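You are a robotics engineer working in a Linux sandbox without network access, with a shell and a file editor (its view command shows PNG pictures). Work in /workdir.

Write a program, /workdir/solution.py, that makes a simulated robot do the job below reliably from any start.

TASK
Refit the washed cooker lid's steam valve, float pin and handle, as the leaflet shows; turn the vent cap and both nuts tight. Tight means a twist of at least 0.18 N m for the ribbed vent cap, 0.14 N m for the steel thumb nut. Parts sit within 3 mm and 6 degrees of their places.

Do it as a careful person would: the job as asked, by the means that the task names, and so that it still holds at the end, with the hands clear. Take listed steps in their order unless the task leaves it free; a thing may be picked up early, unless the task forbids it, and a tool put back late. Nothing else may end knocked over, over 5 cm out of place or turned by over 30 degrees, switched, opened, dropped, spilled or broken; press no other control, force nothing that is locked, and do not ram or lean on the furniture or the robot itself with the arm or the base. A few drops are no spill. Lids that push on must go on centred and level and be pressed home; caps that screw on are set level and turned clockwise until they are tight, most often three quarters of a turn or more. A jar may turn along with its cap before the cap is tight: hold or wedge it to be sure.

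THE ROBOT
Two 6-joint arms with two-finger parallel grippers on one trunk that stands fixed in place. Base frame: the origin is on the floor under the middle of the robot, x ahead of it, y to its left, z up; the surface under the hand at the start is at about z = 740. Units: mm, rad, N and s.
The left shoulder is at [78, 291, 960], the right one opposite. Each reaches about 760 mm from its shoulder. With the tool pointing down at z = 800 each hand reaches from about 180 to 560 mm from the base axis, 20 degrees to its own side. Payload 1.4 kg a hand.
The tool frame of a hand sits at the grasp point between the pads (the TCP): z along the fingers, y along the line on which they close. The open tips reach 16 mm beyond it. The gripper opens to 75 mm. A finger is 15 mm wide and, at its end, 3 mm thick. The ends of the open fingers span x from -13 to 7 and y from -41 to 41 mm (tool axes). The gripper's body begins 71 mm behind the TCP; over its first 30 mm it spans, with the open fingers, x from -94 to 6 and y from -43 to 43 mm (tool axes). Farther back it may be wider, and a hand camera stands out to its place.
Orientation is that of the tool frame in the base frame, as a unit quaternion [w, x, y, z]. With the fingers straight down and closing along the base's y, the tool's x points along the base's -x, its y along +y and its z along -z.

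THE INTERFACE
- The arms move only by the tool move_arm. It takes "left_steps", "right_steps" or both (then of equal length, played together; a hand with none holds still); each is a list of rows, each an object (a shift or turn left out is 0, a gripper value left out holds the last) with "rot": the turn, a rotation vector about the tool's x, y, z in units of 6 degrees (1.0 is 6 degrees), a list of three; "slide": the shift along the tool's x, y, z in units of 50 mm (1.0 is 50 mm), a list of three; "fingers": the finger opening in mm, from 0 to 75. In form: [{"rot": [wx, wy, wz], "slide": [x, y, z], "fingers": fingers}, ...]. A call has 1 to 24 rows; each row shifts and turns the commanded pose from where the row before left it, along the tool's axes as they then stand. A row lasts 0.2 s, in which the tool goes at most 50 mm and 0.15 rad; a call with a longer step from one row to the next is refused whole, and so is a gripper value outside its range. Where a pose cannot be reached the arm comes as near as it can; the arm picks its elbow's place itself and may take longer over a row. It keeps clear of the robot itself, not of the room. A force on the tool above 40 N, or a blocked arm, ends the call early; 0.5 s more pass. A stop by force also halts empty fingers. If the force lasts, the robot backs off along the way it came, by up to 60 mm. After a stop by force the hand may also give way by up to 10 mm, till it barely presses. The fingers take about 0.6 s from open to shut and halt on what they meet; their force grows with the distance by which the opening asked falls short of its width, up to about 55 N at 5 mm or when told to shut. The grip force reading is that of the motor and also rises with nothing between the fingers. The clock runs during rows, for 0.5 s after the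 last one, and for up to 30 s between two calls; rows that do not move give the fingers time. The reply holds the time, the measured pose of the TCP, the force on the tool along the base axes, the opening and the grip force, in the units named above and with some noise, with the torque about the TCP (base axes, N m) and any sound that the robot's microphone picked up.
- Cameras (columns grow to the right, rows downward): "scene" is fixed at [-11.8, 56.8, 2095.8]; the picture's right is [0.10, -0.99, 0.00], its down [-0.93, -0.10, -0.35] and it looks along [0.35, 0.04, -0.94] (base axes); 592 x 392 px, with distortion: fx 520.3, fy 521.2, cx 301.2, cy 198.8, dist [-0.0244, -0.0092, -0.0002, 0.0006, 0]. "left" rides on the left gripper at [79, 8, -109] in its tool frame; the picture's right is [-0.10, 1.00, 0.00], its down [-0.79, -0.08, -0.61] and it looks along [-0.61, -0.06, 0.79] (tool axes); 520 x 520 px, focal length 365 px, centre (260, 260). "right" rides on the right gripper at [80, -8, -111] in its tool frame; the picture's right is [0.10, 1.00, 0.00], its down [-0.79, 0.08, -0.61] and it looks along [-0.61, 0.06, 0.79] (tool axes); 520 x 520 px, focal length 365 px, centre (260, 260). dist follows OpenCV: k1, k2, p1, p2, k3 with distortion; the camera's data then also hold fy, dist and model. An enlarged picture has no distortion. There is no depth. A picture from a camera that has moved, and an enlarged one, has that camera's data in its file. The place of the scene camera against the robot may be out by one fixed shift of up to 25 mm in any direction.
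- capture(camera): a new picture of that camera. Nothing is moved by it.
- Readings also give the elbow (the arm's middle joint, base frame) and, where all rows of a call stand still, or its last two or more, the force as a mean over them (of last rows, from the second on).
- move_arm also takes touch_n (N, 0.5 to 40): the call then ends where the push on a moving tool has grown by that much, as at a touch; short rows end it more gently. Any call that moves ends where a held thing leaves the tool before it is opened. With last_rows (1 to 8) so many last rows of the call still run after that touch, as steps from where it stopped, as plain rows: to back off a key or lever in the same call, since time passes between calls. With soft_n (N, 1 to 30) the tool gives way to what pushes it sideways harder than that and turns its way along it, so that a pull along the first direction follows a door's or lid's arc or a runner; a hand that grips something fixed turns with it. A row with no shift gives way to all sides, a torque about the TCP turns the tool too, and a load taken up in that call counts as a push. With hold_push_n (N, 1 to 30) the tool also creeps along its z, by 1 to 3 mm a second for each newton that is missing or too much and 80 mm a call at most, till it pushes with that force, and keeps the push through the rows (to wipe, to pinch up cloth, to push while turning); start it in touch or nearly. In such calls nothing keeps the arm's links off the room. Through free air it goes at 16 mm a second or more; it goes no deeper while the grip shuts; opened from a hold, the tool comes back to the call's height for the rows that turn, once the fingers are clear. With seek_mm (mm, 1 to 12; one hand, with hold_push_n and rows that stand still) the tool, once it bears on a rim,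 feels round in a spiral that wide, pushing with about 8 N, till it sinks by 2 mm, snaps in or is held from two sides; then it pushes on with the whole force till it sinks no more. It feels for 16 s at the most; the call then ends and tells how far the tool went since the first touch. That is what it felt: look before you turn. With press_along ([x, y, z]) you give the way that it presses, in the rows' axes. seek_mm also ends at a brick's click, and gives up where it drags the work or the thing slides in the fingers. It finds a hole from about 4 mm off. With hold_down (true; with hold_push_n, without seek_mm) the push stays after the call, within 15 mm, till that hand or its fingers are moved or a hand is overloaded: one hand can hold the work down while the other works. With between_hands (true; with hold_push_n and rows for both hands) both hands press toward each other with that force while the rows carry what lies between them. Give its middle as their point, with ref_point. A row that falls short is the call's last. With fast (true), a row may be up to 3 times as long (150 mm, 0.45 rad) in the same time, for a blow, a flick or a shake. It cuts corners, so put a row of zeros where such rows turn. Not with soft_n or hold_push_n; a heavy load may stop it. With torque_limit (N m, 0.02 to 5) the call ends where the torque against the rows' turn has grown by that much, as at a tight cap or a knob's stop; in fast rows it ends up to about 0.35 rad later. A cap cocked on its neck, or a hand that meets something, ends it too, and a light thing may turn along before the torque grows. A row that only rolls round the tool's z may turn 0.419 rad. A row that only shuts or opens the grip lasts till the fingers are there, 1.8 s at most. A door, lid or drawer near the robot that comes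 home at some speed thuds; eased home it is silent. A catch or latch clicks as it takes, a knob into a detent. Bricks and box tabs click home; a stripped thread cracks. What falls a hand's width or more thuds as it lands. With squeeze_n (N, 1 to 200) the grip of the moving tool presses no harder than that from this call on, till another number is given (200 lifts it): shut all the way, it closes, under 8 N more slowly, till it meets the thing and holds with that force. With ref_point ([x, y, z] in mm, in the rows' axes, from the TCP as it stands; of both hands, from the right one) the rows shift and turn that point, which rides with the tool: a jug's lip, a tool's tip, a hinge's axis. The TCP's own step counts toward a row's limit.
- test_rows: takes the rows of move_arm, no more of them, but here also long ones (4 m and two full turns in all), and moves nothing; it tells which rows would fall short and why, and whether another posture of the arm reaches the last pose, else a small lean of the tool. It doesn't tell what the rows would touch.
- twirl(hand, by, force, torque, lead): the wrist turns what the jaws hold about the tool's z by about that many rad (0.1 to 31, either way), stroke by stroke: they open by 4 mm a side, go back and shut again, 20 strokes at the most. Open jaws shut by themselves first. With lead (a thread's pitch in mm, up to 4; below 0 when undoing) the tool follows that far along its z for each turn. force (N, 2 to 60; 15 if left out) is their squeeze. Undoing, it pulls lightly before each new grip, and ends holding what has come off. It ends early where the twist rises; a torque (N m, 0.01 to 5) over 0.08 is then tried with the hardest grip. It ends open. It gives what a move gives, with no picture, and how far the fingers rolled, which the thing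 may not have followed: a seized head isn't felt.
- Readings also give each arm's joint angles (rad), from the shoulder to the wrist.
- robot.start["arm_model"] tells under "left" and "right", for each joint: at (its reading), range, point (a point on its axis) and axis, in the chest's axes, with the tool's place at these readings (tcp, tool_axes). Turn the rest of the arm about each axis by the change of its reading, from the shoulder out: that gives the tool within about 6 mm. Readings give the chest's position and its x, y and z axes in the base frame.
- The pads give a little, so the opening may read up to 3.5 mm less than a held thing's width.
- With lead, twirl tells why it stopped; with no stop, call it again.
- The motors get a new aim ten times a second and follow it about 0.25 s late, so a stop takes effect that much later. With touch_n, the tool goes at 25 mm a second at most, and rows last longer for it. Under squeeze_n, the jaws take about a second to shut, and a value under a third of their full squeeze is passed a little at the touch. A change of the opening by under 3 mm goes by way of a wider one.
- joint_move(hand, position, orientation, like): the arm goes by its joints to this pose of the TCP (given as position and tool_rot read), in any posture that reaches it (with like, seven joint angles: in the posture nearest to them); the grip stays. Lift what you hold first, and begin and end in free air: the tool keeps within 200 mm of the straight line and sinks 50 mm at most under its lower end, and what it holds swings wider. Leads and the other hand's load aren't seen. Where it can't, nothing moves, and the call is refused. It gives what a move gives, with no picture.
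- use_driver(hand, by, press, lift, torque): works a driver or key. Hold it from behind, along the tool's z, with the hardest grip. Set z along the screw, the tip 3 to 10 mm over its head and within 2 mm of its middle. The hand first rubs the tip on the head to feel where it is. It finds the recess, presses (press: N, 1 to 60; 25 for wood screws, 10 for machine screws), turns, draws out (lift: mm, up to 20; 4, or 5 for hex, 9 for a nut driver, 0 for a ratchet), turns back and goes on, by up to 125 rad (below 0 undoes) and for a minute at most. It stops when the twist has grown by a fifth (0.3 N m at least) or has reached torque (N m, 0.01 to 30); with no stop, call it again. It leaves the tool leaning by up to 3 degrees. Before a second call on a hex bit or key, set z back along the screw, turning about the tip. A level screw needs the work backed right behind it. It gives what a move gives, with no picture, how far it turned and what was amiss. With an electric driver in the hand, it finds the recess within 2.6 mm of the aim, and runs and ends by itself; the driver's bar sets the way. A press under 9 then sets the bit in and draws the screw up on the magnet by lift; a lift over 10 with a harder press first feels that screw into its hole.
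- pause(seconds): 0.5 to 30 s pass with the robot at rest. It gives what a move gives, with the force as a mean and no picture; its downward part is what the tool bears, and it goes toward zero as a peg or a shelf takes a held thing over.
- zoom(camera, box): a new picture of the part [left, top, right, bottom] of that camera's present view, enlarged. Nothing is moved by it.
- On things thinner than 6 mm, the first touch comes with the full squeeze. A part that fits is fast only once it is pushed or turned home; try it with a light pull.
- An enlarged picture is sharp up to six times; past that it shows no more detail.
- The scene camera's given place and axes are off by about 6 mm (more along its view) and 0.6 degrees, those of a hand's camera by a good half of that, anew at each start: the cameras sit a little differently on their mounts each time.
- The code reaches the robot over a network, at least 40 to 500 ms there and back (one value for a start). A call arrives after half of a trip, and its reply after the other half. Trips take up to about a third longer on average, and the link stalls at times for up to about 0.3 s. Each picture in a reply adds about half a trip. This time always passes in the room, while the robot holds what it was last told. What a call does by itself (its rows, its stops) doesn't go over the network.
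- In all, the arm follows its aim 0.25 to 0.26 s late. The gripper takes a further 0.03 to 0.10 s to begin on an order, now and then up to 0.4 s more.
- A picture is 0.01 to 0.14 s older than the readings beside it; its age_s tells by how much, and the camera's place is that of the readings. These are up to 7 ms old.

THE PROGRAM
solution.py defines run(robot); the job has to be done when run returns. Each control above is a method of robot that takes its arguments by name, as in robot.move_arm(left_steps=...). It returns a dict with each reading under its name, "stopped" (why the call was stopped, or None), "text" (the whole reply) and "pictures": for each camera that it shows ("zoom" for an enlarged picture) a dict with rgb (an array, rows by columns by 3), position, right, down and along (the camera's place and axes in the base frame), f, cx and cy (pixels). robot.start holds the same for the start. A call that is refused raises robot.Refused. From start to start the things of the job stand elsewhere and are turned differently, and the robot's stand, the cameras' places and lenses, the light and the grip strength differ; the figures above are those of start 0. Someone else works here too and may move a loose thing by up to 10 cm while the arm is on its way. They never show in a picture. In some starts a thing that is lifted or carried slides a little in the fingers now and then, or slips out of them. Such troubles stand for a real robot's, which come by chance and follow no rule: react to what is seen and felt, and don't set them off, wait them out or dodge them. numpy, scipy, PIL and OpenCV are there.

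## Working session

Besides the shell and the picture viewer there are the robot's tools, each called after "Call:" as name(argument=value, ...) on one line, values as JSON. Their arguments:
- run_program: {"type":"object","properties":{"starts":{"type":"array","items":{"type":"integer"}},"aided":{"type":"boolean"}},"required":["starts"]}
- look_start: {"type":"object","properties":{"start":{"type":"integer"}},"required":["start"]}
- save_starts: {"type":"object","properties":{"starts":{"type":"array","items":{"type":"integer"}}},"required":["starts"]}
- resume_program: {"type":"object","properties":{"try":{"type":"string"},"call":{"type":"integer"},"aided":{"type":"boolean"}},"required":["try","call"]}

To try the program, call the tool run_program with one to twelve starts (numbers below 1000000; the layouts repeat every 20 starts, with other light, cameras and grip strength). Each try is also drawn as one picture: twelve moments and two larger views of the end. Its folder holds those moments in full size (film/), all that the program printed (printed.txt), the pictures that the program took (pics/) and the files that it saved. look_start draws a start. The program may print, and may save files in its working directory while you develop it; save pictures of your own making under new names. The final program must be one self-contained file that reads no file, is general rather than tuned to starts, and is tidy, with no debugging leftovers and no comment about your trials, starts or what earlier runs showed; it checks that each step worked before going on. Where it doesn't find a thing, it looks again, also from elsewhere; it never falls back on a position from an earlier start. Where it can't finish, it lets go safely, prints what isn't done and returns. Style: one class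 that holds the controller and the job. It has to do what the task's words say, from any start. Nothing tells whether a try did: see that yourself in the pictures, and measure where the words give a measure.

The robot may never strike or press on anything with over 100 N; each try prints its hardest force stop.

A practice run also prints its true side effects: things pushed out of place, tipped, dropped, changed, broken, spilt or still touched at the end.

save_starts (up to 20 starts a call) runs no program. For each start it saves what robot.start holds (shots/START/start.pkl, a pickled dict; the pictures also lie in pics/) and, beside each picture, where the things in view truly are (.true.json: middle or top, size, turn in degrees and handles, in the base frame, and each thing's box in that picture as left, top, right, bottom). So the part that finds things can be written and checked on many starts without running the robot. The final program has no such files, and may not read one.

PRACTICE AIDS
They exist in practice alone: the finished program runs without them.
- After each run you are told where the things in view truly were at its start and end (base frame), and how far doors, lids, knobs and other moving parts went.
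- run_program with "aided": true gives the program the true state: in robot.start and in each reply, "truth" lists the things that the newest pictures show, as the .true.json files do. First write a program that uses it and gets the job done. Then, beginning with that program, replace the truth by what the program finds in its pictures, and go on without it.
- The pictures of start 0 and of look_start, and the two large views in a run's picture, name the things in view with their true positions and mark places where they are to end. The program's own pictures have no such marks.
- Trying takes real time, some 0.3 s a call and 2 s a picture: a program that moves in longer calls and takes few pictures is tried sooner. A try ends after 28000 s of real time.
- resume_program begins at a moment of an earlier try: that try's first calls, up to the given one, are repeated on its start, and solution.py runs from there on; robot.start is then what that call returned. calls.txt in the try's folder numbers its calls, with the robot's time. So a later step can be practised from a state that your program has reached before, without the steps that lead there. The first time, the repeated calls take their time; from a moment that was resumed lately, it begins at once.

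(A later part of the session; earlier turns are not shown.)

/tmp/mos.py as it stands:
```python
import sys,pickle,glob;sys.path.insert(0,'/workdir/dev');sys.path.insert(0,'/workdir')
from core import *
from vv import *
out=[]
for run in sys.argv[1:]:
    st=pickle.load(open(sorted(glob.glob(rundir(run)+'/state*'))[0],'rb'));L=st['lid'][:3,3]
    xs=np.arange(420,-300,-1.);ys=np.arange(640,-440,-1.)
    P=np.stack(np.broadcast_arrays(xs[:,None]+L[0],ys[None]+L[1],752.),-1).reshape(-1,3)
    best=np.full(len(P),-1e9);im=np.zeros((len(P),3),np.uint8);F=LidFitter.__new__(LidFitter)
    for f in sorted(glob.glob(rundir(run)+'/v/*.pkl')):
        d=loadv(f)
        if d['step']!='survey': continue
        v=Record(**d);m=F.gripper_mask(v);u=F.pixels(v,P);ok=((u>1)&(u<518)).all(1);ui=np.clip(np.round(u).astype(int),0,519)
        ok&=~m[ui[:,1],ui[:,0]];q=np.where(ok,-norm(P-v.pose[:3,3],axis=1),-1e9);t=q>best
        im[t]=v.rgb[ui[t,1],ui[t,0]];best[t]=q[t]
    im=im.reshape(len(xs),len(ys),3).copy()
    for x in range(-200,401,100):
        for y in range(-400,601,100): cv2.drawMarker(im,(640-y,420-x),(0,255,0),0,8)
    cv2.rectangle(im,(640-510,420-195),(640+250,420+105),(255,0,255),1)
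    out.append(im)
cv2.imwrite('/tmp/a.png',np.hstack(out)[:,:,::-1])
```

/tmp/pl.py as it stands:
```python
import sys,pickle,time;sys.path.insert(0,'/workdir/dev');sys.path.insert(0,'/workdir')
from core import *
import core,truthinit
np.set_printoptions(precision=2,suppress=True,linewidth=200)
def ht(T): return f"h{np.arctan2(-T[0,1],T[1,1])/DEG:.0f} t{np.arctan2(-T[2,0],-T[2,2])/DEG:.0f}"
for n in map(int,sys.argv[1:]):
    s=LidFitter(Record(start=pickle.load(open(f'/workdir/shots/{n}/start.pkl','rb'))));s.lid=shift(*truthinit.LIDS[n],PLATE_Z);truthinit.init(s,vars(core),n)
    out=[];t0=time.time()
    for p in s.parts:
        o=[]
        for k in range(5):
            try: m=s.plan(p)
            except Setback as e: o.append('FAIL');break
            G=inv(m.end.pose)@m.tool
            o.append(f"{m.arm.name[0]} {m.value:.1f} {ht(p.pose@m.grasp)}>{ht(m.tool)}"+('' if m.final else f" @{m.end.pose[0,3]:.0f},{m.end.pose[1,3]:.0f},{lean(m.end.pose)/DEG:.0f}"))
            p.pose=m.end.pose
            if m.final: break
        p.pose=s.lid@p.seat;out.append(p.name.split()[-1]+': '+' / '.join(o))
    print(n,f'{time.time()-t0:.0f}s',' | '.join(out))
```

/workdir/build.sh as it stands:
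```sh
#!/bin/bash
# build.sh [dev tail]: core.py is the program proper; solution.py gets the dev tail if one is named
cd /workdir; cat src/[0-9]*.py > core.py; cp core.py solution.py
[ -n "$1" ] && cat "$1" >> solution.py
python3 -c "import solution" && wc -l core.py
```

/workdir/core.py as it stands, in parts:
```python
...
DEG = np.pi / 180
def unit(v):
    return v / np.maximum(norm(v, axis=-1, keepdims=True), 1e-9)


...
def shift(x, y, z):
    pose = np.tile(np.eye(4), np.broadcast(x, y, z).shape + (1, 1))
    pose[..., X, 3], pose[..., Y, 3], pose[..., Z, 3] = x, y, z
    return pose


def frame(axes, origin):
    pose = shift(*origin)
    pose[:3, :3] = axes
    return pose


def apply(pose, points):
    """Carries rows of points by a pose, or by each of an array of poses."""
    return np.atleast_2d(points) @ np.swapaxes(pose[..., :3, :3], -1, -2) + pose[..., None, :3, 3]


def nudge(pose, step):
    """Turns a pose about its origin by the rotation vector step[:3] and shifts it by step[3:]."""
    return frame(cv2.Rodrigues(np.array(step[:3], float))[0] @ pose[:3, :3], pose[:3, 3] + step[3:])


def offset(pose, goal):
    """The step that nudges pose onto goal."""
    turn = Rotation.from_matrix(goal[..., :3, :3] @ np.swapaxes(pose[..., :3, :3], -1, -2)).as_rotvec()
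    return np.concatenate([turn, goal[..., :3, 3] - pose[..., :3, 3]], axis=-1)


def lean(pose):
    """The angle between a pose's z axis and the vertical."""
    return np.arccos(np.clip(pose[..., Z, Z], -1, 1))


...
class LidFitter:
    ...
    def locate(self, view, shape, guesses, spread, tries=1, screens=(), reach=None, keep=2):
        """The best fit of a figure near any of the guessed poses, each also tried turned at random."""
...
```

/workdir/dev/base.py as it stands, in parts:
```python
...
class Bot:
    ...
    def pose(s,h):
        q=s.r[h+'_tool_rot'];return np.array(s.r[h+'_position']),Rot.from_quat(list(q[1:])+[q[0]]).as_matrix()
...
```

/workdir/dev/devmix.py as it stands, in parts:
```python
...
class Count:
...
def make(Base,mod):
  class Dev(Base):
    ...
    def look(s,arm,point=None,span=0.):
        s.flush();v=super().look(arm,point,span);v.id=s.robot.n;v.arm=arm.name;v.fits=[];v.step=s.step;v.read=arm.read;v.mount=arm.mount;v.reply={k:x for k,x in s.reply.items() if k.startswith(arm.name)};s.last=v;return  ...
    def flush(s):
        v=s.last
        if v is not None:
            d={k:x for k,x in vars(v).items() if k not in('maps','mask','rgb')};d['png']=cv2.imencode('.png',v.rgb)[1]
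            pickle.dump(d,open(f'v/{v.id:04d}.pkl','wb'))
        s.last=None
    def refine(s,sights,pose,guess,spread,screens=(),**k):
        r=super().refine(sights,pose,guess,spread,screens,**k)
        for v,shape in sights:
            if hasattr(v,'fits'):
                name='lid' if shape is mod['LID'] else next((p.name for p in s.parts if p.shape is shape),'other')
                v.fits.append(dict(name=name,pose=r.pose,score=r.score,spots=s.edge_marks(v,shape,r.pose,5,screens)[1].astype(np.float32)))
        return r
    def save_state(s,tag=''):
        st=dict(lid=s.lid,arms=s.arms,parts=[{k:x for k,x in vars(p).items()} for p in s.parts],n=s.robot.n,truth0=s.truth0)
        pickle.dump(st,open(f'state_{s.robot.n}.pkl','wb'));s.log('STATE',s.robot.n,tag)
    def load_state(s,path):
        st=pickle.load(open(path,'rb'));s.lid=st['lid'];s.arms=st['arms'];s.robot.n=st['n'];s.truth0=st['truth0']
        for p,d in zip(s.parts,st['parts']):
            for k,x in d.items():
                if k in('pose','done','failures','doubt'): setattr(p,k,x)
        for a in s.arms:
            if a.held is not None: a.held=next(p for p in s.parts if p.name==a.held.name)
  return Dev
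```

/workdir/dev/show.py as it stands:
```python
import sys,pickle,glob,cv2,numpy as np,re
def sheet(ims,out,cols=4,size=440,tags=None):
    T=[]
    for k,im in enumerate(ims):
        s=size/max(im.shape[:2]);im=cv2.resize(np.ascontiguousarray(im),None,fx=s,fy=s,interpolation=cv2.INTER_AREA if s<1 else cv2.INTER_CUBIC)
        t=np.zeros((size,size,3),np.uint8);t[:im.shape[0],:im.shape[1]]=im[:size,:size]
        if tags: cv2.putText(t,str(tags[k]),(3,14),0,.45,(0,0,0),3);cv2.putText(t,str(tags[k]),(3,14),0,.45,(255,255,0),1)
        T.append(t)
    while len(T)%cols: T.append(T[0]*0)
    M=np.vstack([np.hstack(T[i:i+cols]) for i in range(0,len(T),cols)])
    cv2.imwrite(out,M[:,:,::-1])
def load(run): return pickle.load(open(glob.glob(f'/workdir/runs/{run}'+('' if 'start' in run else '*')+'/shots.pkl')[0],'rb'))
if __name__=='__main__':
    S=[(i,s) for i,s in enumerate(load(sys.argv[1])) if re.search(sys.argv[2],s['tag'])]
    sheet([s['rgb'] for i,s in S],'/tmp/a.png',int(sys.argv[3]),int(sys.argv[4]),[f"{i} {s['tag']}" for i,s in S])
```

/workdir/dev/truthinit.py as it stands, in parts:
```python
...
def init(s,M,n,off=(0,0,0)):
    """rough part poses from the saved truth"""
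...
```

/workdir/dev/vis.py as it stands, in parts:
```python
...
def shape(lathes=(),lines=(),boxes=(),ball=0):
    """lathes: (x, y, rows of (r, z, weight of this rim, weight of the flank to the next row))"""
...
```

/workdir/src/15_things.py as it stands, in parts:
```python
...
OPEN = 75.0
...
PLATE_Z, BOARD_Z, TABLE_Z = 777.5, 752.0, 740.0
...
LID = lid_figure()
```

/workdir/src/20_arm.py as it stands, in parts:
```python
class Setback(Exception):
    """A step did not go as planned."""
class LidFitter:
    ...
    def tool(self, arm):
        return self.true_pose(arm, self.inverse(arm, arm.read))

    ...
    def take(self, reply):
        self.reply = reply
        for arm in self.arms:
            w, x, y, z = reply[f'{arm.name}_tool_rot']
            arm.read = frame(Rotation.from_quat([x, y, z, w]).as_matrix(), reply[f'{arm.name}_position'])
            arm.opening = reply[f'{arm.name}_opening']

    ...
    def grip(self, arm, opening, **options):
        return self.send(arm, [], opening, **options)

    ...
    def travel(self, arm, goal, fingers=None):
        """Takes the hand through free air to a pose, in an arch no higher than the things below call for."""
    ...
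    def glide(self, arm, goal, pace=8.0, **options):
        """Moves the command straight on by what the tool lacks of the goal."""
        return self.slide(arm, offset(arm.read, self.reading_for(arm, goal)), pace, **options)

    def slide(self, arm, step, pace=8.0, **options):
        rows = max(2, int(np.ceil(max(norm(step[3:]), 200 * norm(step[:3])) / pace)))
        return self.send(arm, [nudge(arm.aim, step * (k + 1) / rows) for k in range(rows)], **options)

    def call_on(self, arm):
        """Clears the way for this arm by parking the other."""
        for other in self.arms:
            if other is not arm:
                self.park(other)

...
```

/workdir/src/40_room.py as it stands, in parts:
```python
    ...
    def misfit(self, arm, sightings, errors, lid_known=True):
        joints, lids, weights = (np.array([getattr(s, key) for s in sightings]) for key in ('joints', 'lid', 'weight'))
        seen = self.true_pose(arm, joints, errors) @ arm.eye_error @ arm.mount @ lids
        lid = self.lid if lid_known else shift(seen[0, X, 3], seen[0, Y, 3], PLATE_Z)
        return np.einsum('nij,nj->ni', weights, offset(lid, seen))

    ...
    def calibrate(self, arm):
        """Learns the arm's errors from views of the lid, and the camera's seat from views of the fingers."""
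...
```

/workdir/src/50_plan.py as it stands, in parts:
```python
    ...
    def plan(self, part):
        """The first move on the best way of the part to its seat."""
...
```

```bash
cd /workdir/src && cat > 60_hand.py <<'E'
    # Picking up and putting down.

    def log(self, *words):
        pass

    def middle(self, part, pose):
        return apply(pose, (part.points.min(axis=0) + part.points.max(axis=0)) / 2)[0]

    def span(self, part):
        return 1.15 * norm(np.ptp(part.points, axis=0)) + 14

    def screens(self, but=None):
        """The figures that may hide something on the lid."""
        return [(part.shape, part.pose) for part in self.parts if part.done and part is not but]

    def close_in(self, arm, goal, back, gaps):
        """Nears the goal from one side in shrinking steps, so that friction holds each joint back alike."""
        for gap in gaps:
            stopped = self.glide(arm, shift(*np.multiply(back, gap)) @ goal, pace=5.0, rest=1, touch_n=16)
            self.log('   gap', gap, offset(shift(*np.multiply(back, gap)) @ goal, self.tool(arm)) / self.spread(1, 1),
                     np.array(self.reply[f'{arm.name}_contact_force']))
            if stopped:
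                return False
        return True

    def align(self, part, pose, near):
        """The likeness of a part's pose that is nearest to another pose of it."""
        if not part.round:
            poses = pose @ part.likenesses
            return poses[norm(offset(near, poses)[:, :3], axis=1).argmin()]
        if part.shape.ball:
            return frame(near[:3, :3], pose[:3, 3])
        axis = np.cross(near[:3, Z], pose[:3, Z])
        turn = unit(axis) * np.arctan2(norm(axis), near[:3, Z] @ pose[:3, Z])
        return nudge(near, np.r_[turn, pose[:3, 3] - near[:3, 3]])

    def pick(self, part, move):
        arm, opening = move.arm, min(OPEN, move.width + 14)
        self.call_on(arm)
        self.travel(arm, shift(0, 0, 30) @ part.pose @ move.grasp @ shift(0, 0, -25), OPEN)
        view = self.look(arm, self.middle(part, part.pose), self.span(part) + 10)
        fit = self.locate(view, part.shape, [part.pose], self.spread(1.5, (4, 4, 1.5)), 4, reach=15)
        self.log('hover', part.name, round(fit.score, 2), offset(part.pose, fit.pose) / self.spread(1, 1))
        if fit.score < 0.45:
            part.pose = None
            raise Setback(f'the {part.name} is not where it was')
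        level = self.align(part, frame(part.pose[:3, :3], fit.pose[:3, 3]), part.pose)
        part.pose = level if part.round else fit.pose
        goal = part.pose @ move.grasp
        self.grip(arm, opening, rest=0)
        if not self.close_in(arm, goal, -goal[:3, Z], (25, 8, 3, 1, 0)):
            raise Setback(f'the hand met something on its way to the {part.name}')
        arm.held, arm.hold = part, inv(self.tool(arm)) @ part.pose
        self.grip(arm, 0, squeeze_n=25)
        self.log('gripped', arm.opening, self.reply[f'{arm.name}_finger_force'])
        if abs(arm.opening + 1 - move.width) > 4:
            raise Setback(f'the fingers missed the {part.name}')
        part.pose = None
        self.slide(arm, np.r_[0, 0, 0, 0, 0, 35.0])
        self.check_hold(arm)

    def check_hold(self, arm, view=None):
        """Measures how the part sits in the fingers."""
        part = arm.held
        view = view or self.look(arm, self.middle(part, self.tool(arm) @ arm.hold), self.span(part))
        inner = Record(**{**vars(view), 'pose': inv(view.tool) @ view.pose, 'mask': None if part.round else view.mask})
        fit = self.locate(inner, part.shape, [arm.hold], self.spread((1, 3, 1), (2.5, 1.5, 2.5)), 5)
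        self.log('hold', part.name, round(fit.score, 2), offset(arm.hold, fit.pose) / self.spread(1, 1), fit.pose[:3, 3])
        if fit.score < 0.35:
            raise Setback(f'the {part.name} is not to be seen in the fingers')
        arm.hold = fit.pose

    def tool_for(self, arm, target, near):
        """The tool's pose, turned much like near, that brings what it holds to the target."""
        return self.align(arm.held, target, near @ arm.hold) @ inv(arm.hold)

    def sight_seat(self, arm, lid):
        """Measures the held part and the lid from one standpoint; returns the lid's pose as seen from there."""
        part = arm.held
        held, seat = self.middle(part, self.tool(arm) @ arm.hold), (lid @ part.seat)[:3, 3]
        views = [self.look(arm), self.look(arm, (held + seat) / 2, self.span(part) + norm(held - seat))]
        self.check_hold(arm, views[1])
        screens = self.screens() + [(part.shape, views[1].tool @ arm.hold)]
        spread = self.spread(0.4, 2.5)
        first = self.refine([(views[0], LID)], lid, self.lid, spread, screens)
        fit = self.refine([(view, LID) for view in views], first.pose, self.lid, spread, screens, (6, 4, 3, 2, 2))
        self.log('lid', round(first.score, 2), round(fit.score, 2), offset(self.lid, fit.pose) / self.spread(1, 1))
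        if fit.score < 0.35:
            raise Setback('the lid is not to be made out')
        return fit.pose

    def line_up(self, arm, near):
        """Steers the held part to just over its seat. Returns the tool's pose for the seat itself."""
        part, lid = arm.held, self.lid
        self.travel(arm, shift(0, 0, part.mouth + (40 if part.pitch > 2 else 22)) @ self.tool_for(arm, lid @ part.seat, near))
        lid = self.sight_seat(arm, lid)
        for _ in range(4):
            goal = self.tool_for(arm, lid @ part.seat, near)
            self.close_in(arm, shift(0, 0, part.mouth) @ goal, (0, 0, 1), (13, 7, 4, 3))
            lid = self.sight_seat(arm, lid)
            goal = self.tool_for(arm, lid @ part.seat, near)
            miss = offset(self.tool(arm) @ arm.hold, goal @ arm.hold)
            self.log('miss', miss / self.spread(1, 1))
            if norm(miss[3:5]) < 0.6:
                break
        return goal

    def let_go(self, arm, gap=4.0):
        part = arm.held
        part.pose, arm.held, arm.hold = self.tool(arm) @ arm.hold, None, None
        self.grip(arm, arm.opening + 2 + 2 * gap)
        self.slide(arm, np.r_[0, 0, 0, -22 * self.tool(arm)[:3, Z]], rest=0)
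        self.slide(arm, np.r_[0, 0, 0, 0, 0, 25.0], fingers=OPEN)

    def check_seat(self, arm, part):
        seat = self.lid @ part.seat
        views = [self.look(arm), self.look(arm, self.middle(part, seat), self.span(part) + 15)]
        screens = self.screens(part)
        lid = self.refine([(view, LID) for view in views], self.lid, self.lid, self.spread(0.4, 2.5),
                          screens + [(part.shape, seat)])
        fit = self.locate(views[1], part.shape, [lid.pose @ part.seat], self.spread(3, 2.5), 5, screens + [(LID, lid.pose)])
        self.log('seated', part.name, round(lid.score, 2), round(fit.score, 2),
                 offset(lid.pose @ part.seat, fit.pose) / self.spread(1, 1))

E
cd /workdir; cat > dev/t_a.py <<'E'

import sys,os,re,traceback; sys.path.insert(0,'/workdir/dev')
import devmix,truthinit
def run(robot):
    s=devmix.make(LidFitter,globals())(robot);n=int(re.search(r'start(\d+)',os.getcwd())[1])
    try:
        for arm in s.arms[::-1]:
            s.step='cal';s.calibrate(arm)
            s.log(arm.name,'dq',arm.errors[:6]/DEG,'E',arm.errors[6:9]/DEG,arm.errors[9:12],'B',arm.errors[12:15]/DEG,arm.errors[15:])
            s.log('misfit',norm(s.misfit(arm,arm.sightings,arm.errors),axis=1),'eye',offset(np.eye(4),arm.eye_error)/np.r_[[DEG]*3,1,1,1],'lid',s.lid[:3,3])
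        truthinit.init(s,globals(),n,s.lid[:3,3]-(*truthinit.LIDS[n%20],PLATE_Z))
        for part in s.parts[:4]:
            s.save_state(part.name);s.step=part.name
            move=s.plan(part);arm=move.arm;s.log('PLAN',part.name,arm.name,move.final,move.value,lean(move.tool)/DEG)
            s.pick(part,move)
            goal=s.line_up(arm,move.tool)
            if part.pitch: s.save_state('over');break
            s.close_in(arm,goal,(0,0,1),(part.mouth,max(part.mouth-4,1.5),1.5))
            s.let_go(arm);s.check_seat(arm,part);part.done=True;part.pose=s.lid@part.seat
    except Exception: s.log(traceback.format_exc())
    finally: s.flush()
E
./build.sh dev/t_a.py
```

```text
953 core.py
```

Call:
run_program(starts=[1,7,17])

```text
start 1: the program ran to its end; ended at 124 s after 75 calls; force stops 0; side effects: rl gasket is still touched; picture: runs/011_start1/film.png
truly, at the start (base frame, mm): orange sealing ring middle [598.0, 134.0, 756.0], turned -119.0 degrees; steam valve body middle [354.0, 288.0, 754.0], turned 135.0 degrees; steel valve ball middle [357.0, 378.0, 748.0], turned 177.0 degrees; red float pin middle [392.0, 236.0, 751.0], turned 0.0 degrees; bow handle middle [510.0, -198.0, 772.0], turned 0.0 degrees; ribbed vent cap middle [614.0, 318.0, 771.0], turned -139.0 degrees; steel thumb nut middle [388.0, -223.0, 747.0], turned -8.0 degrees; steel thumb nut middle [589.0, -255.0, 759.0], turned -141.0 degrees; spare cooker lid middle [515.0, -33.0, 776.0], turned -90.0 degrees; grey work board middle [560.0, 97.0, 755.0], turned -90.0 degrees
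truly, at the end (base frame, mm): orange sealing ring middle [554.0, 8.0, 822.0], turned -135.0 degrees; steam valve body middle [354.0, 288.0, 754.0], turned 135.0 degrees; steel valve ball middle [357.0, 378.0, 748.0], turned 177.0 degrees; red float pin middle [392.0, 236.0, 751.0], turned 0.0 degrees; bow handle middle [510.0, -198.0, 772.0], turned 0.0 degrees; steel thumb nut middle [388.0, -223.0, 747.0], turned -8.0 degrees; steel thumb nut middle [589.0, -255.0, 759.0], turned -141.0 degrees; spare cooker lid middle [515.0, -33.0, 776.0], turned -90.0 degrees; grey work board middle [560.0, 97.0, 755.0], turned -90.0 degrees; lid leaflet middle [827.0, 110.0, 873.0], turned -89.0 degrees

start 7: the program ran to its end; ended at 127 s after 70 calls; force stops 0; side effects: rl gasket is still touched; picture: runs/011_start7/film.png
truly, at the start (base frame, mm): orange sealing ring middle [497.0, 163.0, 756.0], turned 95.0 degrees; steam valve body middle [564.0, 276.0, 766.0], turned 103.0 degrees; steel valve ball middle [487.0, 60.0, 760.0], turned -38.0 degrees; red float pin middle [425.0, 253.0, 763.0], turned 5.0 degrees; bow handle middle [375.0, -257.0, 768.0], turned -14.0 degrees; ribbed vent cap middle [369.0, 215.0, 759.0], turned 10.0 degrees; steel thumb nut middle [347.0, -40.0, 747.0], turned -115.0 degrees; steel thumb nut middle [357.0, -108.0, 747.0], turned 101.0 degrees; spare cooker lid middle [515.0, -83.0, 776.0], turned -90.0 degrees; grey work board middle [560.0, 47.0, 755.0], turned -90.0 degrees
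truly, at the end (base frame, mm): orange sealing ring middle [557.0, -45.0, 822.0], turned 76.0 degrees; steam valve body middle [564.0, 276.0, 766.0], turned 103.0 degrees; red float pin middle [425.0, 253.0, 763.0], turned 5.0 degrees; bow handle middle [375.0, -257.0, 768.0], turned -14.0 degrees; ribbed vent cap middle [369.0, 215.0, 759.0], turned 10.0 degrees; steel thumb nut middle [347.0, -40.0, 747.0], turned -115.0 degrees; steel thumb nut middle [357.0, -108.0, 747.0], turned 101.0 degrees; spare cooker lid middle [515.0, -83.0, 776.0], turned -90.0 degrees; grey work board middle [560.0, 47.0, 755.0], turned -90.0 degrees; lid leaflet middle [829.0, 29.0, 873.0], turned -91.0 degrees

start 17: the program ran to its end; ended at 138 s after 77 calls; force stops 0; side effects: rl gasket is still touched; picture: runs/011_start17/film.png
truly, at the start (base frame, mm): orange sealing ring middle [422.0, 150.0, 756.0], turned -104.0 degrees; steam valve body middle [495.0, 146.0, 766.0], turned 106.0 degrees; steel valve ball middle [433.0, 329.0, 760.0], turned -34.0 degrees; red float pin middle [379.0, 278.0, 751.0], turned 155.0 degrees; bow handle middle [348.0, -267.0, 760.0], turned -97.0 degrees; ribbed vent cap middle [597.0, 232.0, 771.0], turned -13.0 degrees; steel thumb nut middle [577.0, -331.0, 759.0], turned 4.0 degrees; steel thumb nut middle [557.0, -248.0, 759.0], turned 112.0 degrees; spare cooker lid middle [515.0, -83.0, 776.0], turned -90.0 degrees; grey work board middle [560.0, 47.0, 755.0], turned -90.0 degrees
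truly, at the end (base frame, mm): orange sealing ring middle [552.0, -46.0, 813.0], turned -134.0 degrees; steam valve body middle [495.0, 146.0, 766.0], turned 106.0 degrees; bow handle middle [348.0, -267.0, 760.0], turned -97.0 degrees; ribbed vent cap middle [597.0, 232.0, 771.0], turned -13.0 degrees; steel thumb nut middle [577.0, -331.0, 759.0], turned 4.0 degrees; steel thumb nut middle [557.0, -248.0, 759.0], turned 112.0 degrees; spare cooker lid middle [515.0, -83.0, 776.0], turned -90.0 degrees; grey work board middle [560.0, 47.0, 755.0], turned -90.0 degrees; lid leaflet middle [825.0, 47.0, 873.0], turned -90.0 degrees
```

```bash
cd /workdir; cat runs/011_start1/log.txt | cut -c1-170; for r in 7 17; do grep -v gap runs/011_start$r/log.txt | cut -c1-170; done
```

```text
[27 59s] right dq [ 0.08 -0.14  0.6   1.67  0.9  -3.1 ] E [-0.46  0.36 -0.02] [-1.35  0.06 -0.69] B [-0.26  0.04  0.03] [-5.65 -0.89  0.48]
[27 59s] misfit [1.52 0.93 0.72 1.62 1.42 1.3  1.19 1.2 ] eye [ 0.22 -0.39  0.59 -4.43 -0.11  0.79] lid [500.88 -36.73 777.5 ]
[59 130s] left dq [-0.03  0.2  -0.96 -5.24 -0.39  1.06] E [0.2  0.55 0.03] [-0.14 -1.25  2.83] B [0.41 0.07 0.01] [-40.93   1.72   3.55]
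[59 130s] misfit [1.72 4.23 3.13 1.34 2.69 1.28 1.48 1.84] eye [-0.45 -0.54  0.11 -4.8   0.51  1.97] lid [500.88 -36.73 777.5 ]
[59 130s] STATE 59 sealing ring
[59 130s] PLAN sealing ring left True -1.5486901500182204 144.99999999999997
[62 136s] hover sealing ring 0.92 [ 0.32 -0.14 -0.02  3.29  1.72 -1.25]
[64 139s]    gap 25 [-0.21  0.21 -0.17 -1.03 -2.02  2.3 ] [-3.   1.1  1.3]
[65 141s]    gap 8 [ 0.08  0.17  0.05 -1.79 -0.17 -1.68] [-2.3  1.   0. ]
[66 143s]    gap 3 [-0.1  -0.4   0.02  2.1  -1.    1.47] [-1.7  0.1  0.9]
[67 144s]    gap 1 [ 0.05 -0.2   0.05  0.93  0.32  0.2 ] [-1.3 -0.2  0.4]
[68 146s]    gap 0 [ 0.07  0.05  0.06 -0.4   0.35  0.31] [-1.4 -0.7  0.6]
[69 148s] gripped 52.5 21.6
[71 154s] hold sealing ring 0.75 [-0.38 -0.22  0.26 -1.24  0.3  -0.49] [ 5.68  0.04 18.55]
[75 162s] hold sealing ring 0.81 [-0.   -0.05 -0.   -0.03 -0.02  0.11] [ 5.65  0.02 18.66]
[75 163s] Traceback (most recent call last):
  File "solution.py", line 969, in run
    goal=s.line_up(arm,move.tool)
  File "solution.py", line 922, in line_up
    lid = self.sight_seat(arm, lid)
  File "solution.py", line 912, in sight_seat
    fit = self.refine([(view, LID) for view in views], first.pose, self.lid, spread, screens, (6, 4, 3, 2, 2))
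TypeError: make.<locals>.Dev.refine() takes from 5 to 6 positional arguments but 7 were given

[27 62s] right dq [-0.14 -0.2   0.29 -2.8  -0.89  0.04] E [-0.07  0.56 -0.  ] [-0.89  0.17 -0.38] B [-0.21  0.05 -0.06] [ 1.56 -2.38  1.9 ]
[27 62s] misfit [2.7  3.42 0.74 1.86 1.75 1.38 1.06 0.89] eye [ 0.09 -0.26 -0.    2.47  4.34 -2.51] lid [527.74 -83.23 777.5 ]
[54 123s] left dq [ 0.26 -0.14  0.21  2.15  1.01 -2.5 ] E [0.35 0.61 0.03] [ 0.74 -0.63  0.75] B [ 0.31 -0.22 -0.12] [22.42  0.13 -2.07]
[54 123s] misfit [1.26 1.09 2.3  2.25 0.91 1.9  2.37 1.09] eye [-0.39 -0.28 -0.57  1.79  0.88 -4.52] lid [527.74 -83.23 777.5 ]
[54 123s] STATE 54 sealing ring
[54 124s] PLAN sealing ring left True -1.5676781864303868 144.99999999999997
[57 133s] hover sealing ring 0.92 [ 0.21 -0.06  0.03  1.95  2.18 -1.34]
[64 144s] gripped 54.1 22.1
[66 149s] hold sealing ring 0.85 [-0.18  0.06  0.13  0.68 -0.23  0.34] [ 6.68 -0.24 19.25]
[70 160s] hold sealing ring 0.84 [-0.   -0.03  0.02 -0.01 -0.01  0.01] [ 6.67 -0.24 19.25]
[70 160s] Traceback (most recent call last):
  File "solution.py", line 969, in run
    goal=s.line_up(arm,move.tool)
  File "solution.py", line 922, in line_up
    lid = self.sight_seat(arm, lid)
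  File "solution.py", line 912, in sight_seat
    fit = self.refine([(view, LID) for view in views], first.pose, self.lid, spread, screens, (6, 4, 3, 2, 2))
TypeError: make.<locals>.Dev.refine() takes from 5 to 6 positional arguments but 7 were given

[27 57s] right dq [ 0.15  0.02 -0.19 -1.99  0.54 -4.32] E [-0.2   0.39 -0.03] [-0.77  0.09 -0.54] B [-0.32  0.04  0.07] [-2.16 -2.81  1.  ]
[27 57s] misfit [2.36 3.48 0.53 1.74 1.69 1.36 0.84 1.25] eye [ 0.36 -0.58  0.45 -0.11  1.7   3.52] lid [522.98 -87.68 777.5 ]
[59 128s] left dq [-0.28 -0.02 -0.32 -4.28 -1.28  2.03] E [-0.25  0.32 -0.02] [-0.87  0.18  0.12] B [ 0.78 -0.16  0.12] [-13.55  -0.46   1.08]
[59 128s] misfit [1.26 1.68 1.4  1.64 1.03 1.67 1.17 3.17] eye [ 0.13 -0.51  0.56  0.82 -0.4   0.15] lid [522.98 -87.68 777.5 ]
[59 128s] STATE 59 sealing ring
[59 129s] PLAN sealing ring right True -1.4454269297152582 150.0
[64 145s] hover sealing ring 0.9 [ 0.49  0.11 -0.08 -2.17  3.41  1.64]
[71 158s] gripped 52.2 25.3
[73 164s] hold sealing ring 0.81 [-0.41 -0.63  0.21 -0.28 -0.55 -0.76] [ 5.81  0.18 17.57]
[77 175s] hold sealing ring 0.79 [-0.01 -0.04 -0.04 -0.07 -0.02  0.09] [ 5.75  0.16 17.66]
[77 175s] Traceback (most recent call last):
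  File "solution.py", line 969, in run
    goal=s.line_up(arm,move.tool)
  File "solution.py", line 922, in line_up
    lid = self.sight_seat(arm, lid)
  File "solution.py", line 912, in sight_seat
    fit = self.refine([(view, LID) for view in views], first.pose, self.lid, spread, screens, (6, 4, 3, 2, 2))
TypeError: make.<locals>.Dev.refine() takes from 5 to 6 positional arguments but 7 were given
```

```bash
cd /workdir; python3 - <<'E'
s=open('dev/devmix.py').read()
s=s.replace("screens=(),**k):\n        r=super().refine(sights,pose,guess,spread,screens,**k)","screens=(),*a,**k):\n        r=super().refine(sights,pose,guess,spread,screens,*a,**k)")
s=s.replace("open(f'state_{s.robot.n}.pkl','wb')","open(f'state_{s.robot.n}_{s.reply[\"clock\"]:.1f}.pkl','wb')")
s=s.replace("    def save_state(s,tag=''):\n","    def save_state(s,tag='',**extra):\n        s.take(s.robot.pause(seconds=0.5))\n")
s=s.replace("truth0=s.truth0)","truth0=s.truth0,tag=tag,extra=extra)")
s=s.replace("    def load_state(s,path):\n        st=pickle.load(open(path,'rb'));","""    def resume(s):
        import glob,re
        s.n=int(re.search(r'start(\\d+)',os.getcwd())[1]);s.tag=None;c=s.reply['clock']
        if c<1: return False
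        F=glob.glob(f'/workdir/runs/*_start{s.n}/state_*_*.pkl');path=min(F,key=lambda f:abs(float(f[:-4].split('_')[-1])-c))
        s.log('RESUME',path,c)
        st=pickle.load(open(path,'rb'));s.tag=st['tag'];s.extra=st['extra'];""")
s=s.replace("if p.name==a.held.name)\n","if p.name==a.held.name)\n        return True\n")
open('dev/devmix.py','w').write(s)
s=open('src/40_room.py').read()
s+='''    def centre_on_robot(self):
        """Shifts all places so that the two arms' bases are off by as little as can be."""
        away = np.mean([arm.errors[15:17] for arm in self.arms], axis=0)
        self.lid = shift(*-away, 0) @ self.lid
        for arm in self.arms:
            arm.errors[15:17] -= away

'''
open('src/40_room.py','w').write(s)
s=open('dev/t_a.py').read()
a=s.index("        for arm in s.arms[::-1]");b=s.index("        for part in s.parts[:4]")
s=s[:a]+"""        if not s.resume():
            for arm in s.arms[::-1]: s.step='cal';s.calibrate(arm)
            s.centre_on_robot()
            truthinit.init(s,globals(),n,s.lid[:3,3]-(*truthinit.LIDS[n%20],PLATE_Z))
"""+s[b:]
s=s.replace("            s.save_state(part.name)","            if part.done: continue\n            s.save_state(part.name)").replace("s.save_state('over')","s.save_state('over',goal=goal)")
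open('dev/t_a.py','w').write(s)
E
./build.sh dev/t_a.py
```

```text
960 core.py
```

Call:
run_program(starts=[1,7,17])

```text
start 1: the program ran to its end; ended at 338 s after 238 calls; force stops 0; side effects: rl cap is still touched; picture: runs/012_start1/film.png
truly, at the start (base frame, mm): orange sealing ring middle [598.0, 134.0, 756.0], turned -119.0 degrees; steam valve body middle [354.0, 288.0, 754.0], turned 135.0 degrees; steel valve ball middle [357.0, 378.0, 748.0], turned 177.0 degrees; red float pin middle [392.0, 236.0, 751.0], turned 0.0 degrees; bow handle middle [510.0, -198.0, 772.0], turned 0.0 degrees; ribbed vent cap middle [614.0, 318.0, 771.0], turned -139.0 degrees; steel thumb nut middle [388.0, -223.0, 747.0], turned -8.0 degrees; steel thumb nut middle [589.0, -255.0, 759.0], turned -141.0 degrees; spare cooker lid middle [515.0, -33.0, 776.0], turned -90.0 degrees; grey work board middle [560.0, 97.0, 755.0], turned -90.0 degrees
truly, at the end (base frame, mm): orange sealing ring middle [555.0, 1.0, 782.0], turned -135.0 degrees; red float pin middle [392.0, 236.0, 751.0], turned 0.0 degrees; bow handle middle [510.0, -198.0, 772.0], turned 0.0 degrees; ribbed vent cap middle [556.0, 1.0, 815.0], turned -165.0 degrees; steel thumb nut middle [388.0, -223.0, 747.0], turned -8.0 degrees; steel thumb nut middle [589.0, -255.0, 759.0], turned -141.0 degrees; spare cooker lid middle [515.0, -33.0, 776.0], turned -90.0 degrees; grey work board middle [560.0, 97.0, 755.0], turned -90.0 degrees; lid leaflet middle [827.0, 110.0, 873.0], turned -89.0 degrees

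start 7: the program ran to its end; ended at 290 s after 185 calls; force stops 0; side effects: rl cap is still touched; picture: runs/012_start7/film.png
truly, at the start (base frame, mm): orange sealing ring middle [497.0, 163.0, 756.0], turned 95.0 degrees; steam valve body middle [564.0, 276.0, 766.0], turned 103.0 degrees; steel valve ball middle [487.0, 60.0, 760.0], turned -38.0 degrees; red float pin middle [425.0, 253.0, 763.0], turned 5.0 degrees; bow handle middle [375.0, -257.0, 768.0], turned -14.0 degrees; ribbed vent cap middle [369.0, 215.0, 759.0], turned 10.0 degrees; steel thumb nut middle [347.0, -40.0, 747.0], turned -115.0 degrees; steel thumb nut middle [357.0, -108.0, 747.0], turned 101.0 degrees; spare cooker lid middle [515.0, -83.0, 776.0], turned -90.0 degrees; grey work board middle [560.0, 47.0, 755.0], turned -90.0 degrees
truly, at the end (base frame, mm): orange sealing ring middle [555.0, -49.0, 782.0], turned 90.0 degrees; steam valve body middle [555.0, -47.0, 792.0], turned 61.0 degrees; steel valve ball middle [555.0, -47.0, 809.0], turned -30.0 degrees; red float pin middle [425.0, 253.0, 763.0], turned 5.0 degrees; bow handle middle [375.0, -257.0, 768.0], turned -14.0 degrees; ribbed vent cap middle [554.0, -48.0, 816.0], turned -15.0 degrees; steel thumb nut middle [347.0, -40.0, 747.0], turned -115.0 degrees; steel thumb nut middle [357.0, -108.0, 747.0], turned 101.0 degrees; spare cooker lid middle [515.0, -83.0, 776.0], turned -90.0 degrees; grey work board middle [560.0, 47.0, 755.0], turned -90.0 degrees; lid leaflet middle [829.0, 29.0, 873.0], turned -91.0 degrees

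start 17: the program ran to its end; ended at 258 s after 169 calls; force stops 0; side effects: none; picture: runs/012_start17/film.png
truly, at the start (base frame, mm): orange sealing ring middle [422.0, 150.0, 756.0], turned -104.0 degrees; steam valve body middle [495.0, 146.0, 766.0], turned 106.0 degrees; steel valve ball middle [433.0, 329.0, 760.0], turned -34.0 degrees; red float pin middle [379.0, 278.0, 751.0], turned 155.0 degrees; bow handle middle [348.0, -267.0, 760.0], turned -97.0 degrees; ribbed vent cap middle [597.0, 232.0, 771.0], turned -13.0 degrees; steel thumb nut middle [577.0, -331.0, 759.0], turned 4.0 degrees; steel thumb nut middle [557.0, -248.0, 759.0], turned 112.0 degrees; spare cooker lid middle [515.0, -83.0, 776.0], turned -90.0 degrees; grey work board middle [560.0, 47.0, 755.0], turned -90.0 degrees
truly, at the end (base frame, mm): orange sealing ring middle [556.0, -48.0, 782.0], turned -135.0 degrees; steam valve body middle [555.0, -48.0, 792.0], turned 91.0 degrees; steel valve ball middle [433.0, 329.0, 760.0], turned -34.0 degrees; red float pin middle [379.0, 278.0, 751.0], turned 155.0 degrees; bow handle middle [348.0, -267.0, 760.0], turned -97.0 degrees; ribbed vent cap middle [597.0, 232.0, 771.0], turned -13.0 degrees; steel thumb nut middle [577.0, -331.0, 759.0], turned 4.0 degrees; steel thumb nut middle [557.0, -248.0, 759.0], turned 112.0 degrees; grey work board middle [560.0, 47.0, 755.0], turned -90.0 degrees; spare cooker lid middle [515.0, -83.0, 776.0], turned -90.0 degrees
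```

```bash
cd /workdir; cat runs/012_start1/log.txt | cut -c1-130 | sed -n '8,75p'; for r in 7 17; do grep -v "gap\|hold\| lid" runs/012_start$r/log.txt | cut -c1-130; done
```

```text
[95 176s]    gap 0 [-0.12 -0.36 -0.12  1.83 -0.45 -0.63] [-2.9 -0.4 -0.2]
[96 179s] gripped 52.1 21.8
[98 182s] hold sealing ring 0.77 [-0.3  -0.46  0.16 -0.62 -0.03  0.27] [ 7.82 -0.02 17.13]
[102 191s] hold sealing ring 0.8 [-0.02 -0.08  0.01 -0.08 -0.01  0.16] [ 7.75 -0.03 17.29]
[102 191s] lid 0.74 0.8 [-0.07 -0.14 -0.27  0.81 -2.33  0.6 ]
[103 193s]    gap 13 [-0.05  0.18 -0.22 -0.79 -0.15  0.62] [-1.6  1.3  0.6]
[104 196s]    gap 7 [-0.12  0.09 -0.11  0.54 -1.01  1.26] [-0.8  0.1  1. ]
[105 197s]    gap 4 [ 0.15 -0.17  0.3  -0.9  -0.05 -1.13] [0.3 0.1 0. ]
[106 199s]    gap 3 [-0.05  0.18 -0.22 -0.68 -0.3  -1.3 ] [-1.   0.6 -0.1]
[108 201s] hold sealing ring 0.79 [ 0.02  0.12 -0.03  0.12  0.01 -0.19] [ 7.87 -0.02 17.1 ]
[108 201s] lid 0.79 0.81 [-0.08 -0.17  0.02  1.75 -1.01  0.18]
[108 201s] miss [  0.02  -0.33   0.22   1.69   1.74 -18.18]
[109 203s]    gap 13 [ 0.29  0.62 -0.14 -0.78 -0.81 -7.26] [-0.6  0.7  0.5]
[110 204s]    gap 7 [-0.03 -0.01 -0.05 -0.91 -0.6  -0.16] [ 1.1 -0.6 -0.4]
[111 206s]    gap 4 [-0.03 -0.01 -0.05 -0.81 -0.6   2.84] [-0.2 -0.9  0.1]
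[112 208s]    gap 3 [-0.18 -0.46  0.06  1.57  0.29  4.55] [ 0.6 -0.7  0.2]
[114 209s] hold sealing ring 0.81 [ 0.   -0.02  0.02 -0.03  0.01  0.04] [ 7.83 -0.02 17.14]
[114 210s] lid 0.77 0.8 [-0.04 -0.31  0.04  2.15 -0.23  0.26]
[114 210s] miss [  0.22   0.36  -0.06  -1.38   0.58 -23.37]
[115 211s]    gap 13 [ 0.08  0.43  0.2  -0.41  2.   -6.89] [-2.4  0.4 -0.6]
[116 213s]    gap 7 [-0.05 -0.14  0.11  0.77 -0.13  1.83] [ 0.7 -0.7 -0.6]
[117 214s]    gap 4 [-0.09 -0.28  0.09  0.2   0.27  2.28] [ 1.9 -1.  -0.4]
[118 216s]    gap 3 [-0.23 -0.35  0.06  0.48 -0.53  3.43] [-0.9  0.6  0.5]
[120 217s] hold sealing ring 0.81 [ 0.    0.01  0.02 -0.01 -0.01 -0.03] [ 7.83 -0.03 17.11]
[120 217s] lid 0.79 0.81 [-0.07 -0.21 -0.01  1.14 -1.7   0.2 ]
[120 217s] miss [  0.18   0.45  -0.06  -1.56  -0.9  -22.63]
[121 219s]    gap 13 [ 0.34  0.38 -0.08 -0.94  1.48 -5.01] [-3.5  2.5 -0.1]
[122 220s]    gap 7 [-0.08 -0.36 -0.15  2.7  -1.18  5.15] [ 0.4 -0.5  0.6]
[123 221s]    gap 4 [-0.06 -0.11 -0.04 -0.25  0.71  0.44] [ 2.1 -1.1  1. ]
[124 223s]    gap 3 [ 0.01 -0.01 -0.15 -0.55  0.19  0.89] [-0.3  0.4  0.7]
[126 226s] hold sealing ring 0.8 [-0.01  0.    0.04  0.05  0.01 -0.05] [ 7.88 -0.01 17.06]
[126 226s] lid 0.8 0.82 [-0.14 -0.16 -0.16  0.51 -2.52  0.1 ]
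[126 226s] miss [ -0.11   0.07   0.15   0.07  -1.15 -20.07]
[127 228s]    gap 16 [ 0.19  0.17  0.1  -0.33  0.51 -1.75] [-2.3  2.2 -0.4]
[128 229s]    gap 12 [ 0.18  0.18  0.1   0.05 -0.6   1.04] [-2.4  1.4  0.6]
[129 231s]    gap 1.5 [-0.25 -0.08  0.09  0.23 -0.72  0.8 ] [0.8 0.2 0.8]
[134 238s] seated sealing ring 0.76 0.89 [-0.02 -0.07 -0.01  0.26 -0.8  -0.19]
[135 239s] STATE 135 valve body
[135 240s] PLAN valve body left True -1.1983174094867493 144.99999999999997
[138 246s] hover valve body 0.7 [ 0.68 -0.08  0.03  2.23  6.27 -2.64]
[140 250s]    gap 25 [ 0.17 -0.35  0.16  0.2  -0.67  2.43] [ 0.  -0.5  1.2]
[141 252s]    gap 8 [-0.03  0.    0.19 -1.68  0.45 -1.28] [-0.5 -0.2  0.6]
[142 253s]    gap 3 [-0.23  0.44 -0.12 -1.06 -0.04  0.13] [-0.2 -0.1  0.4]
[143 254s]    gap 1 [-0.05  0.    0.02  0.61 -0.5  -0.11] [0.2 0.  1. ]
[144 255s]    gap 0 [-0.07 -0.27 -0.01  1.21  0.01  0.36] [ 0.7 -1.7 -0.3]
[145 257s] gripped 31.8 22.5
[147 262s] hold valve body 0.74 [-0.3  -0.16  0.21  0.41 -0.61  0.53] [17.77  0.1  31.5 ]
[151 272s] hold valve body 0.67 [ 0.01  0.25 -0.    0.24 -0.01 -0.27] [18.01  0.1  31.23]
[151 272s] lid 0.75 0.78 [-0.06 -0.15 -0.27  0.91 -2.5   0.7 ]
[152 275s]    gap 13 [-0.08 -0.11  0.08  0.53  0.02  0.98] [-1.6  1.   0.8]
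[153 276s]    gap 7 [-0.18 -0.2  -0.06  0.18 -0.27  1.93] [-0.1  0.4  0.2]
[154 278s]    gap 4 [ 0.25  0.4  -0.11 -0.41  0.02 -2.  ] [-1.7  0.1 -0.7]
[155 281s]    gap 3 [ 0.22  0.29 -0.1   0.08  0.03 -1.35] [-1.3  1.8 -0.4]
[157 283s] hold valve body 0.64 [-0.01 -0.05  0.   -0.02  0.01  0.02] [17.99  0.11 31.25]
[157 283s] lid 0.71 0.77 [-0.03 -0.2  -0.19  0.92 -2.57  0.44]
[157 283s] miss [ -0.17  -0.29   0.1    0.03  -0.18 -17.83]
[158 285s]    gap 16 [ 0.   -0.15  0.01  1.02 -0.3   1.14] [ 0.4 -0.2  0.7]
[159 286s]    gap 12 [-0.09 -0.24 -0.12  0.36 -0.5   0.99] [-0.1  0.7  0.3]
[160 288s]    gap 1.5 [-0.03  0.12 -0.02 -0.09  0.04 -0.58] [-1.7  0.8  0.5]
[165 294s] seated valve body 0.67 0.72 [-0.09 -0.3   0.05  1.3  -1.21 -1.45]
[166 295s] STATE 166 valve ball
[166 296s] PLAN valve ball left True -1.0745195232361482 147.0
[169 301s] hover valve ball 0.68 [ 0.01  0.   -0.01  1.7   6.89 -0.93]
[171 306s]    gap 25 [0.28 0.   0.28 0.16 1.87 0.16] [0.2 0.4 0.8]
[172 307s]    gap 8 [-0.13  0.33 -0.07 -3.58  0.4  -1.61] [ 0.  -0.4  0.5]
[173 308s]    gap 3 [-0.26  0.32 -0.11  0.16 -0.27  0.2 ] [-0.5  0.5  0.2]
[174 308s]    gap 1 [ 0.06 -0.24 -0.27  1.32 -0.55  0.81] [0.  0.4 2. ]
[175 309s]    gap 0 [ 0.01 -0.24 -0.05  0.76  0.13  0.78] [-0.2  0.7 -0.4]
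[55 113s] STATE 55 sealing ring
[55 114s] PLAN sealing ring left True -1.5609627094281138 150.0
[58 120s] hover sealing ring 0.92 [ 0.23 -0.09 -0.02  2.17  2.31 -1.18]
[65 131s] gripped 54.0 20.8
[77 155s] miss [ -0.1   -0.16  -0.06  -0.05  -0.13 -17.64]
[85 167s] seated sealing ring 0.8 0.92 [ 0.   -0.06 -0.07  0.47 -1.47 -0.16]
[86 168s] STATE 86 valve body
[86 170s] PLAN valve body left True -1.1311507665891019 144.99999999999997
[89 175s] hover valve body 0.72 [ 0.51 -0.18 -0.02  4.39  3.27 -2.56]
[96 187s] gripped 32.0 22.8
[108 212s] miss [ -0.     0.05   0.07   0.39   0.2  -17.05]
[116 224s] seated valve body 0.8 0.72 [ 0.01 -0.19 -0.06  0.35 -0.8  -0.9 ]
[117 225s] STATE 117 valve ball
[117 226s] PLAN valve ball left True -1.1320872892467362 147.0
[120 232s] hover valve ball 0.82 [-0.02  0.02  0.02  1.59  1.05 -1.22]
[127 244s] gripped 14.7 22.2
[139 267s] miss [-0.14 -0.03 -0.22  0.24 -0.06 -4.94]
[147 280s] seated valve ball 0.61 0.73 [ 0.03 -0.03 -0.03  1.48 -1.48 -0.25]
[148 282s] STATE 148 vent cap
[148 285s] PLAN vent cap right True -0.3123099574723309 144.99999999999997
[153 298s] hover vent cap 0.75 [ 0.27 -0.04  0.01 -2.19  3.37  3.7 ]
[160 307s] gripped 49.9 20.7
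[172 333s] miss [ 0.08 -0.47  0.13  0.26  1.38 -8.94]
[178 344s] miss [ -0.15   0.5    0.02  -0.95   1.09 -11.99]
[184 354s] miss [  0.01   0.19  -0.09   0.3   -0.1  -10.97]
[185 356s] STATE 185 over
[64 128s] STATE 64 sealing ring
[64 130s] PLAN sealing ring right True -1.4453426582512323 150.0
[69 142s] hover sealing ring 0.9 [ 0.53  0.11  0.02 -1.89  3.33  1.54]
[76 152s] gripped 52.3 24.9
[88 173s] miss [  0.08  -0.31   0.13  -0.4    2.22 -15.31]
[94 182s] miss [ -0.21   0.22  -0.01  -0.85   0.99 -22.26]
[100 193s] miss [  0.03   0.05   0.04   0.82  -0.5  -17.32]
[106 202s] miss [ -0.01   0.16  -0.07   0.45  -0.91 -19.44]
[114 215s] seated sealing ring 0.8 0.9 [ 0.04 -0.09  0.07  1.05  0.26 -0.27]
[115 216s] STATE 115 valve body
[115 217s] PLAN valve body right True -1.2218012376797818 140.0
[118 221s] hover valve body 0.72 [ 0.36 -0.03  0.01 -0.15  4.29 -0.34]
[125 234s] gripped 32.6 26.2
[137 259s] miss [ -0.01  -0.17  -0.1   -0.65   2.26 -18.11]
[143 270s] miss [ -0.05   0.42  -0.01  -1.68  -0.81 -23.19]
[149 282s] miss [ -0.81   1.59  -0.11  -1.67  -1.82 -20.92]
[155 291s] miss [  0.52  -1.11   0.02   1.68   0.18 -17.9 ]
[163 303s] seated valve body 0.81 0.69 [ 0.   -0.08  0.07  0.78  0.41 -0.66]
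[164 304s] STATE 164 valve ball
[164 304s] PLAN valve ball left True -1.1509747737572966 142.0
[169 312s] hover valve ball 0.27 [ 0.01  0.   -0.    3.76  7.44  2.48]
[169 312s] Traceback (most recent call last):
  File "solution.py", line 975, in run
    s.pick(part,move)
    ~~~~~~^^^^^^^^^^^
  File "solution.py", line 879, in pick
    raise Setback(f'the {part.name} is not where it was')
<run_path>.Setback: the valve ball is not where it was
```

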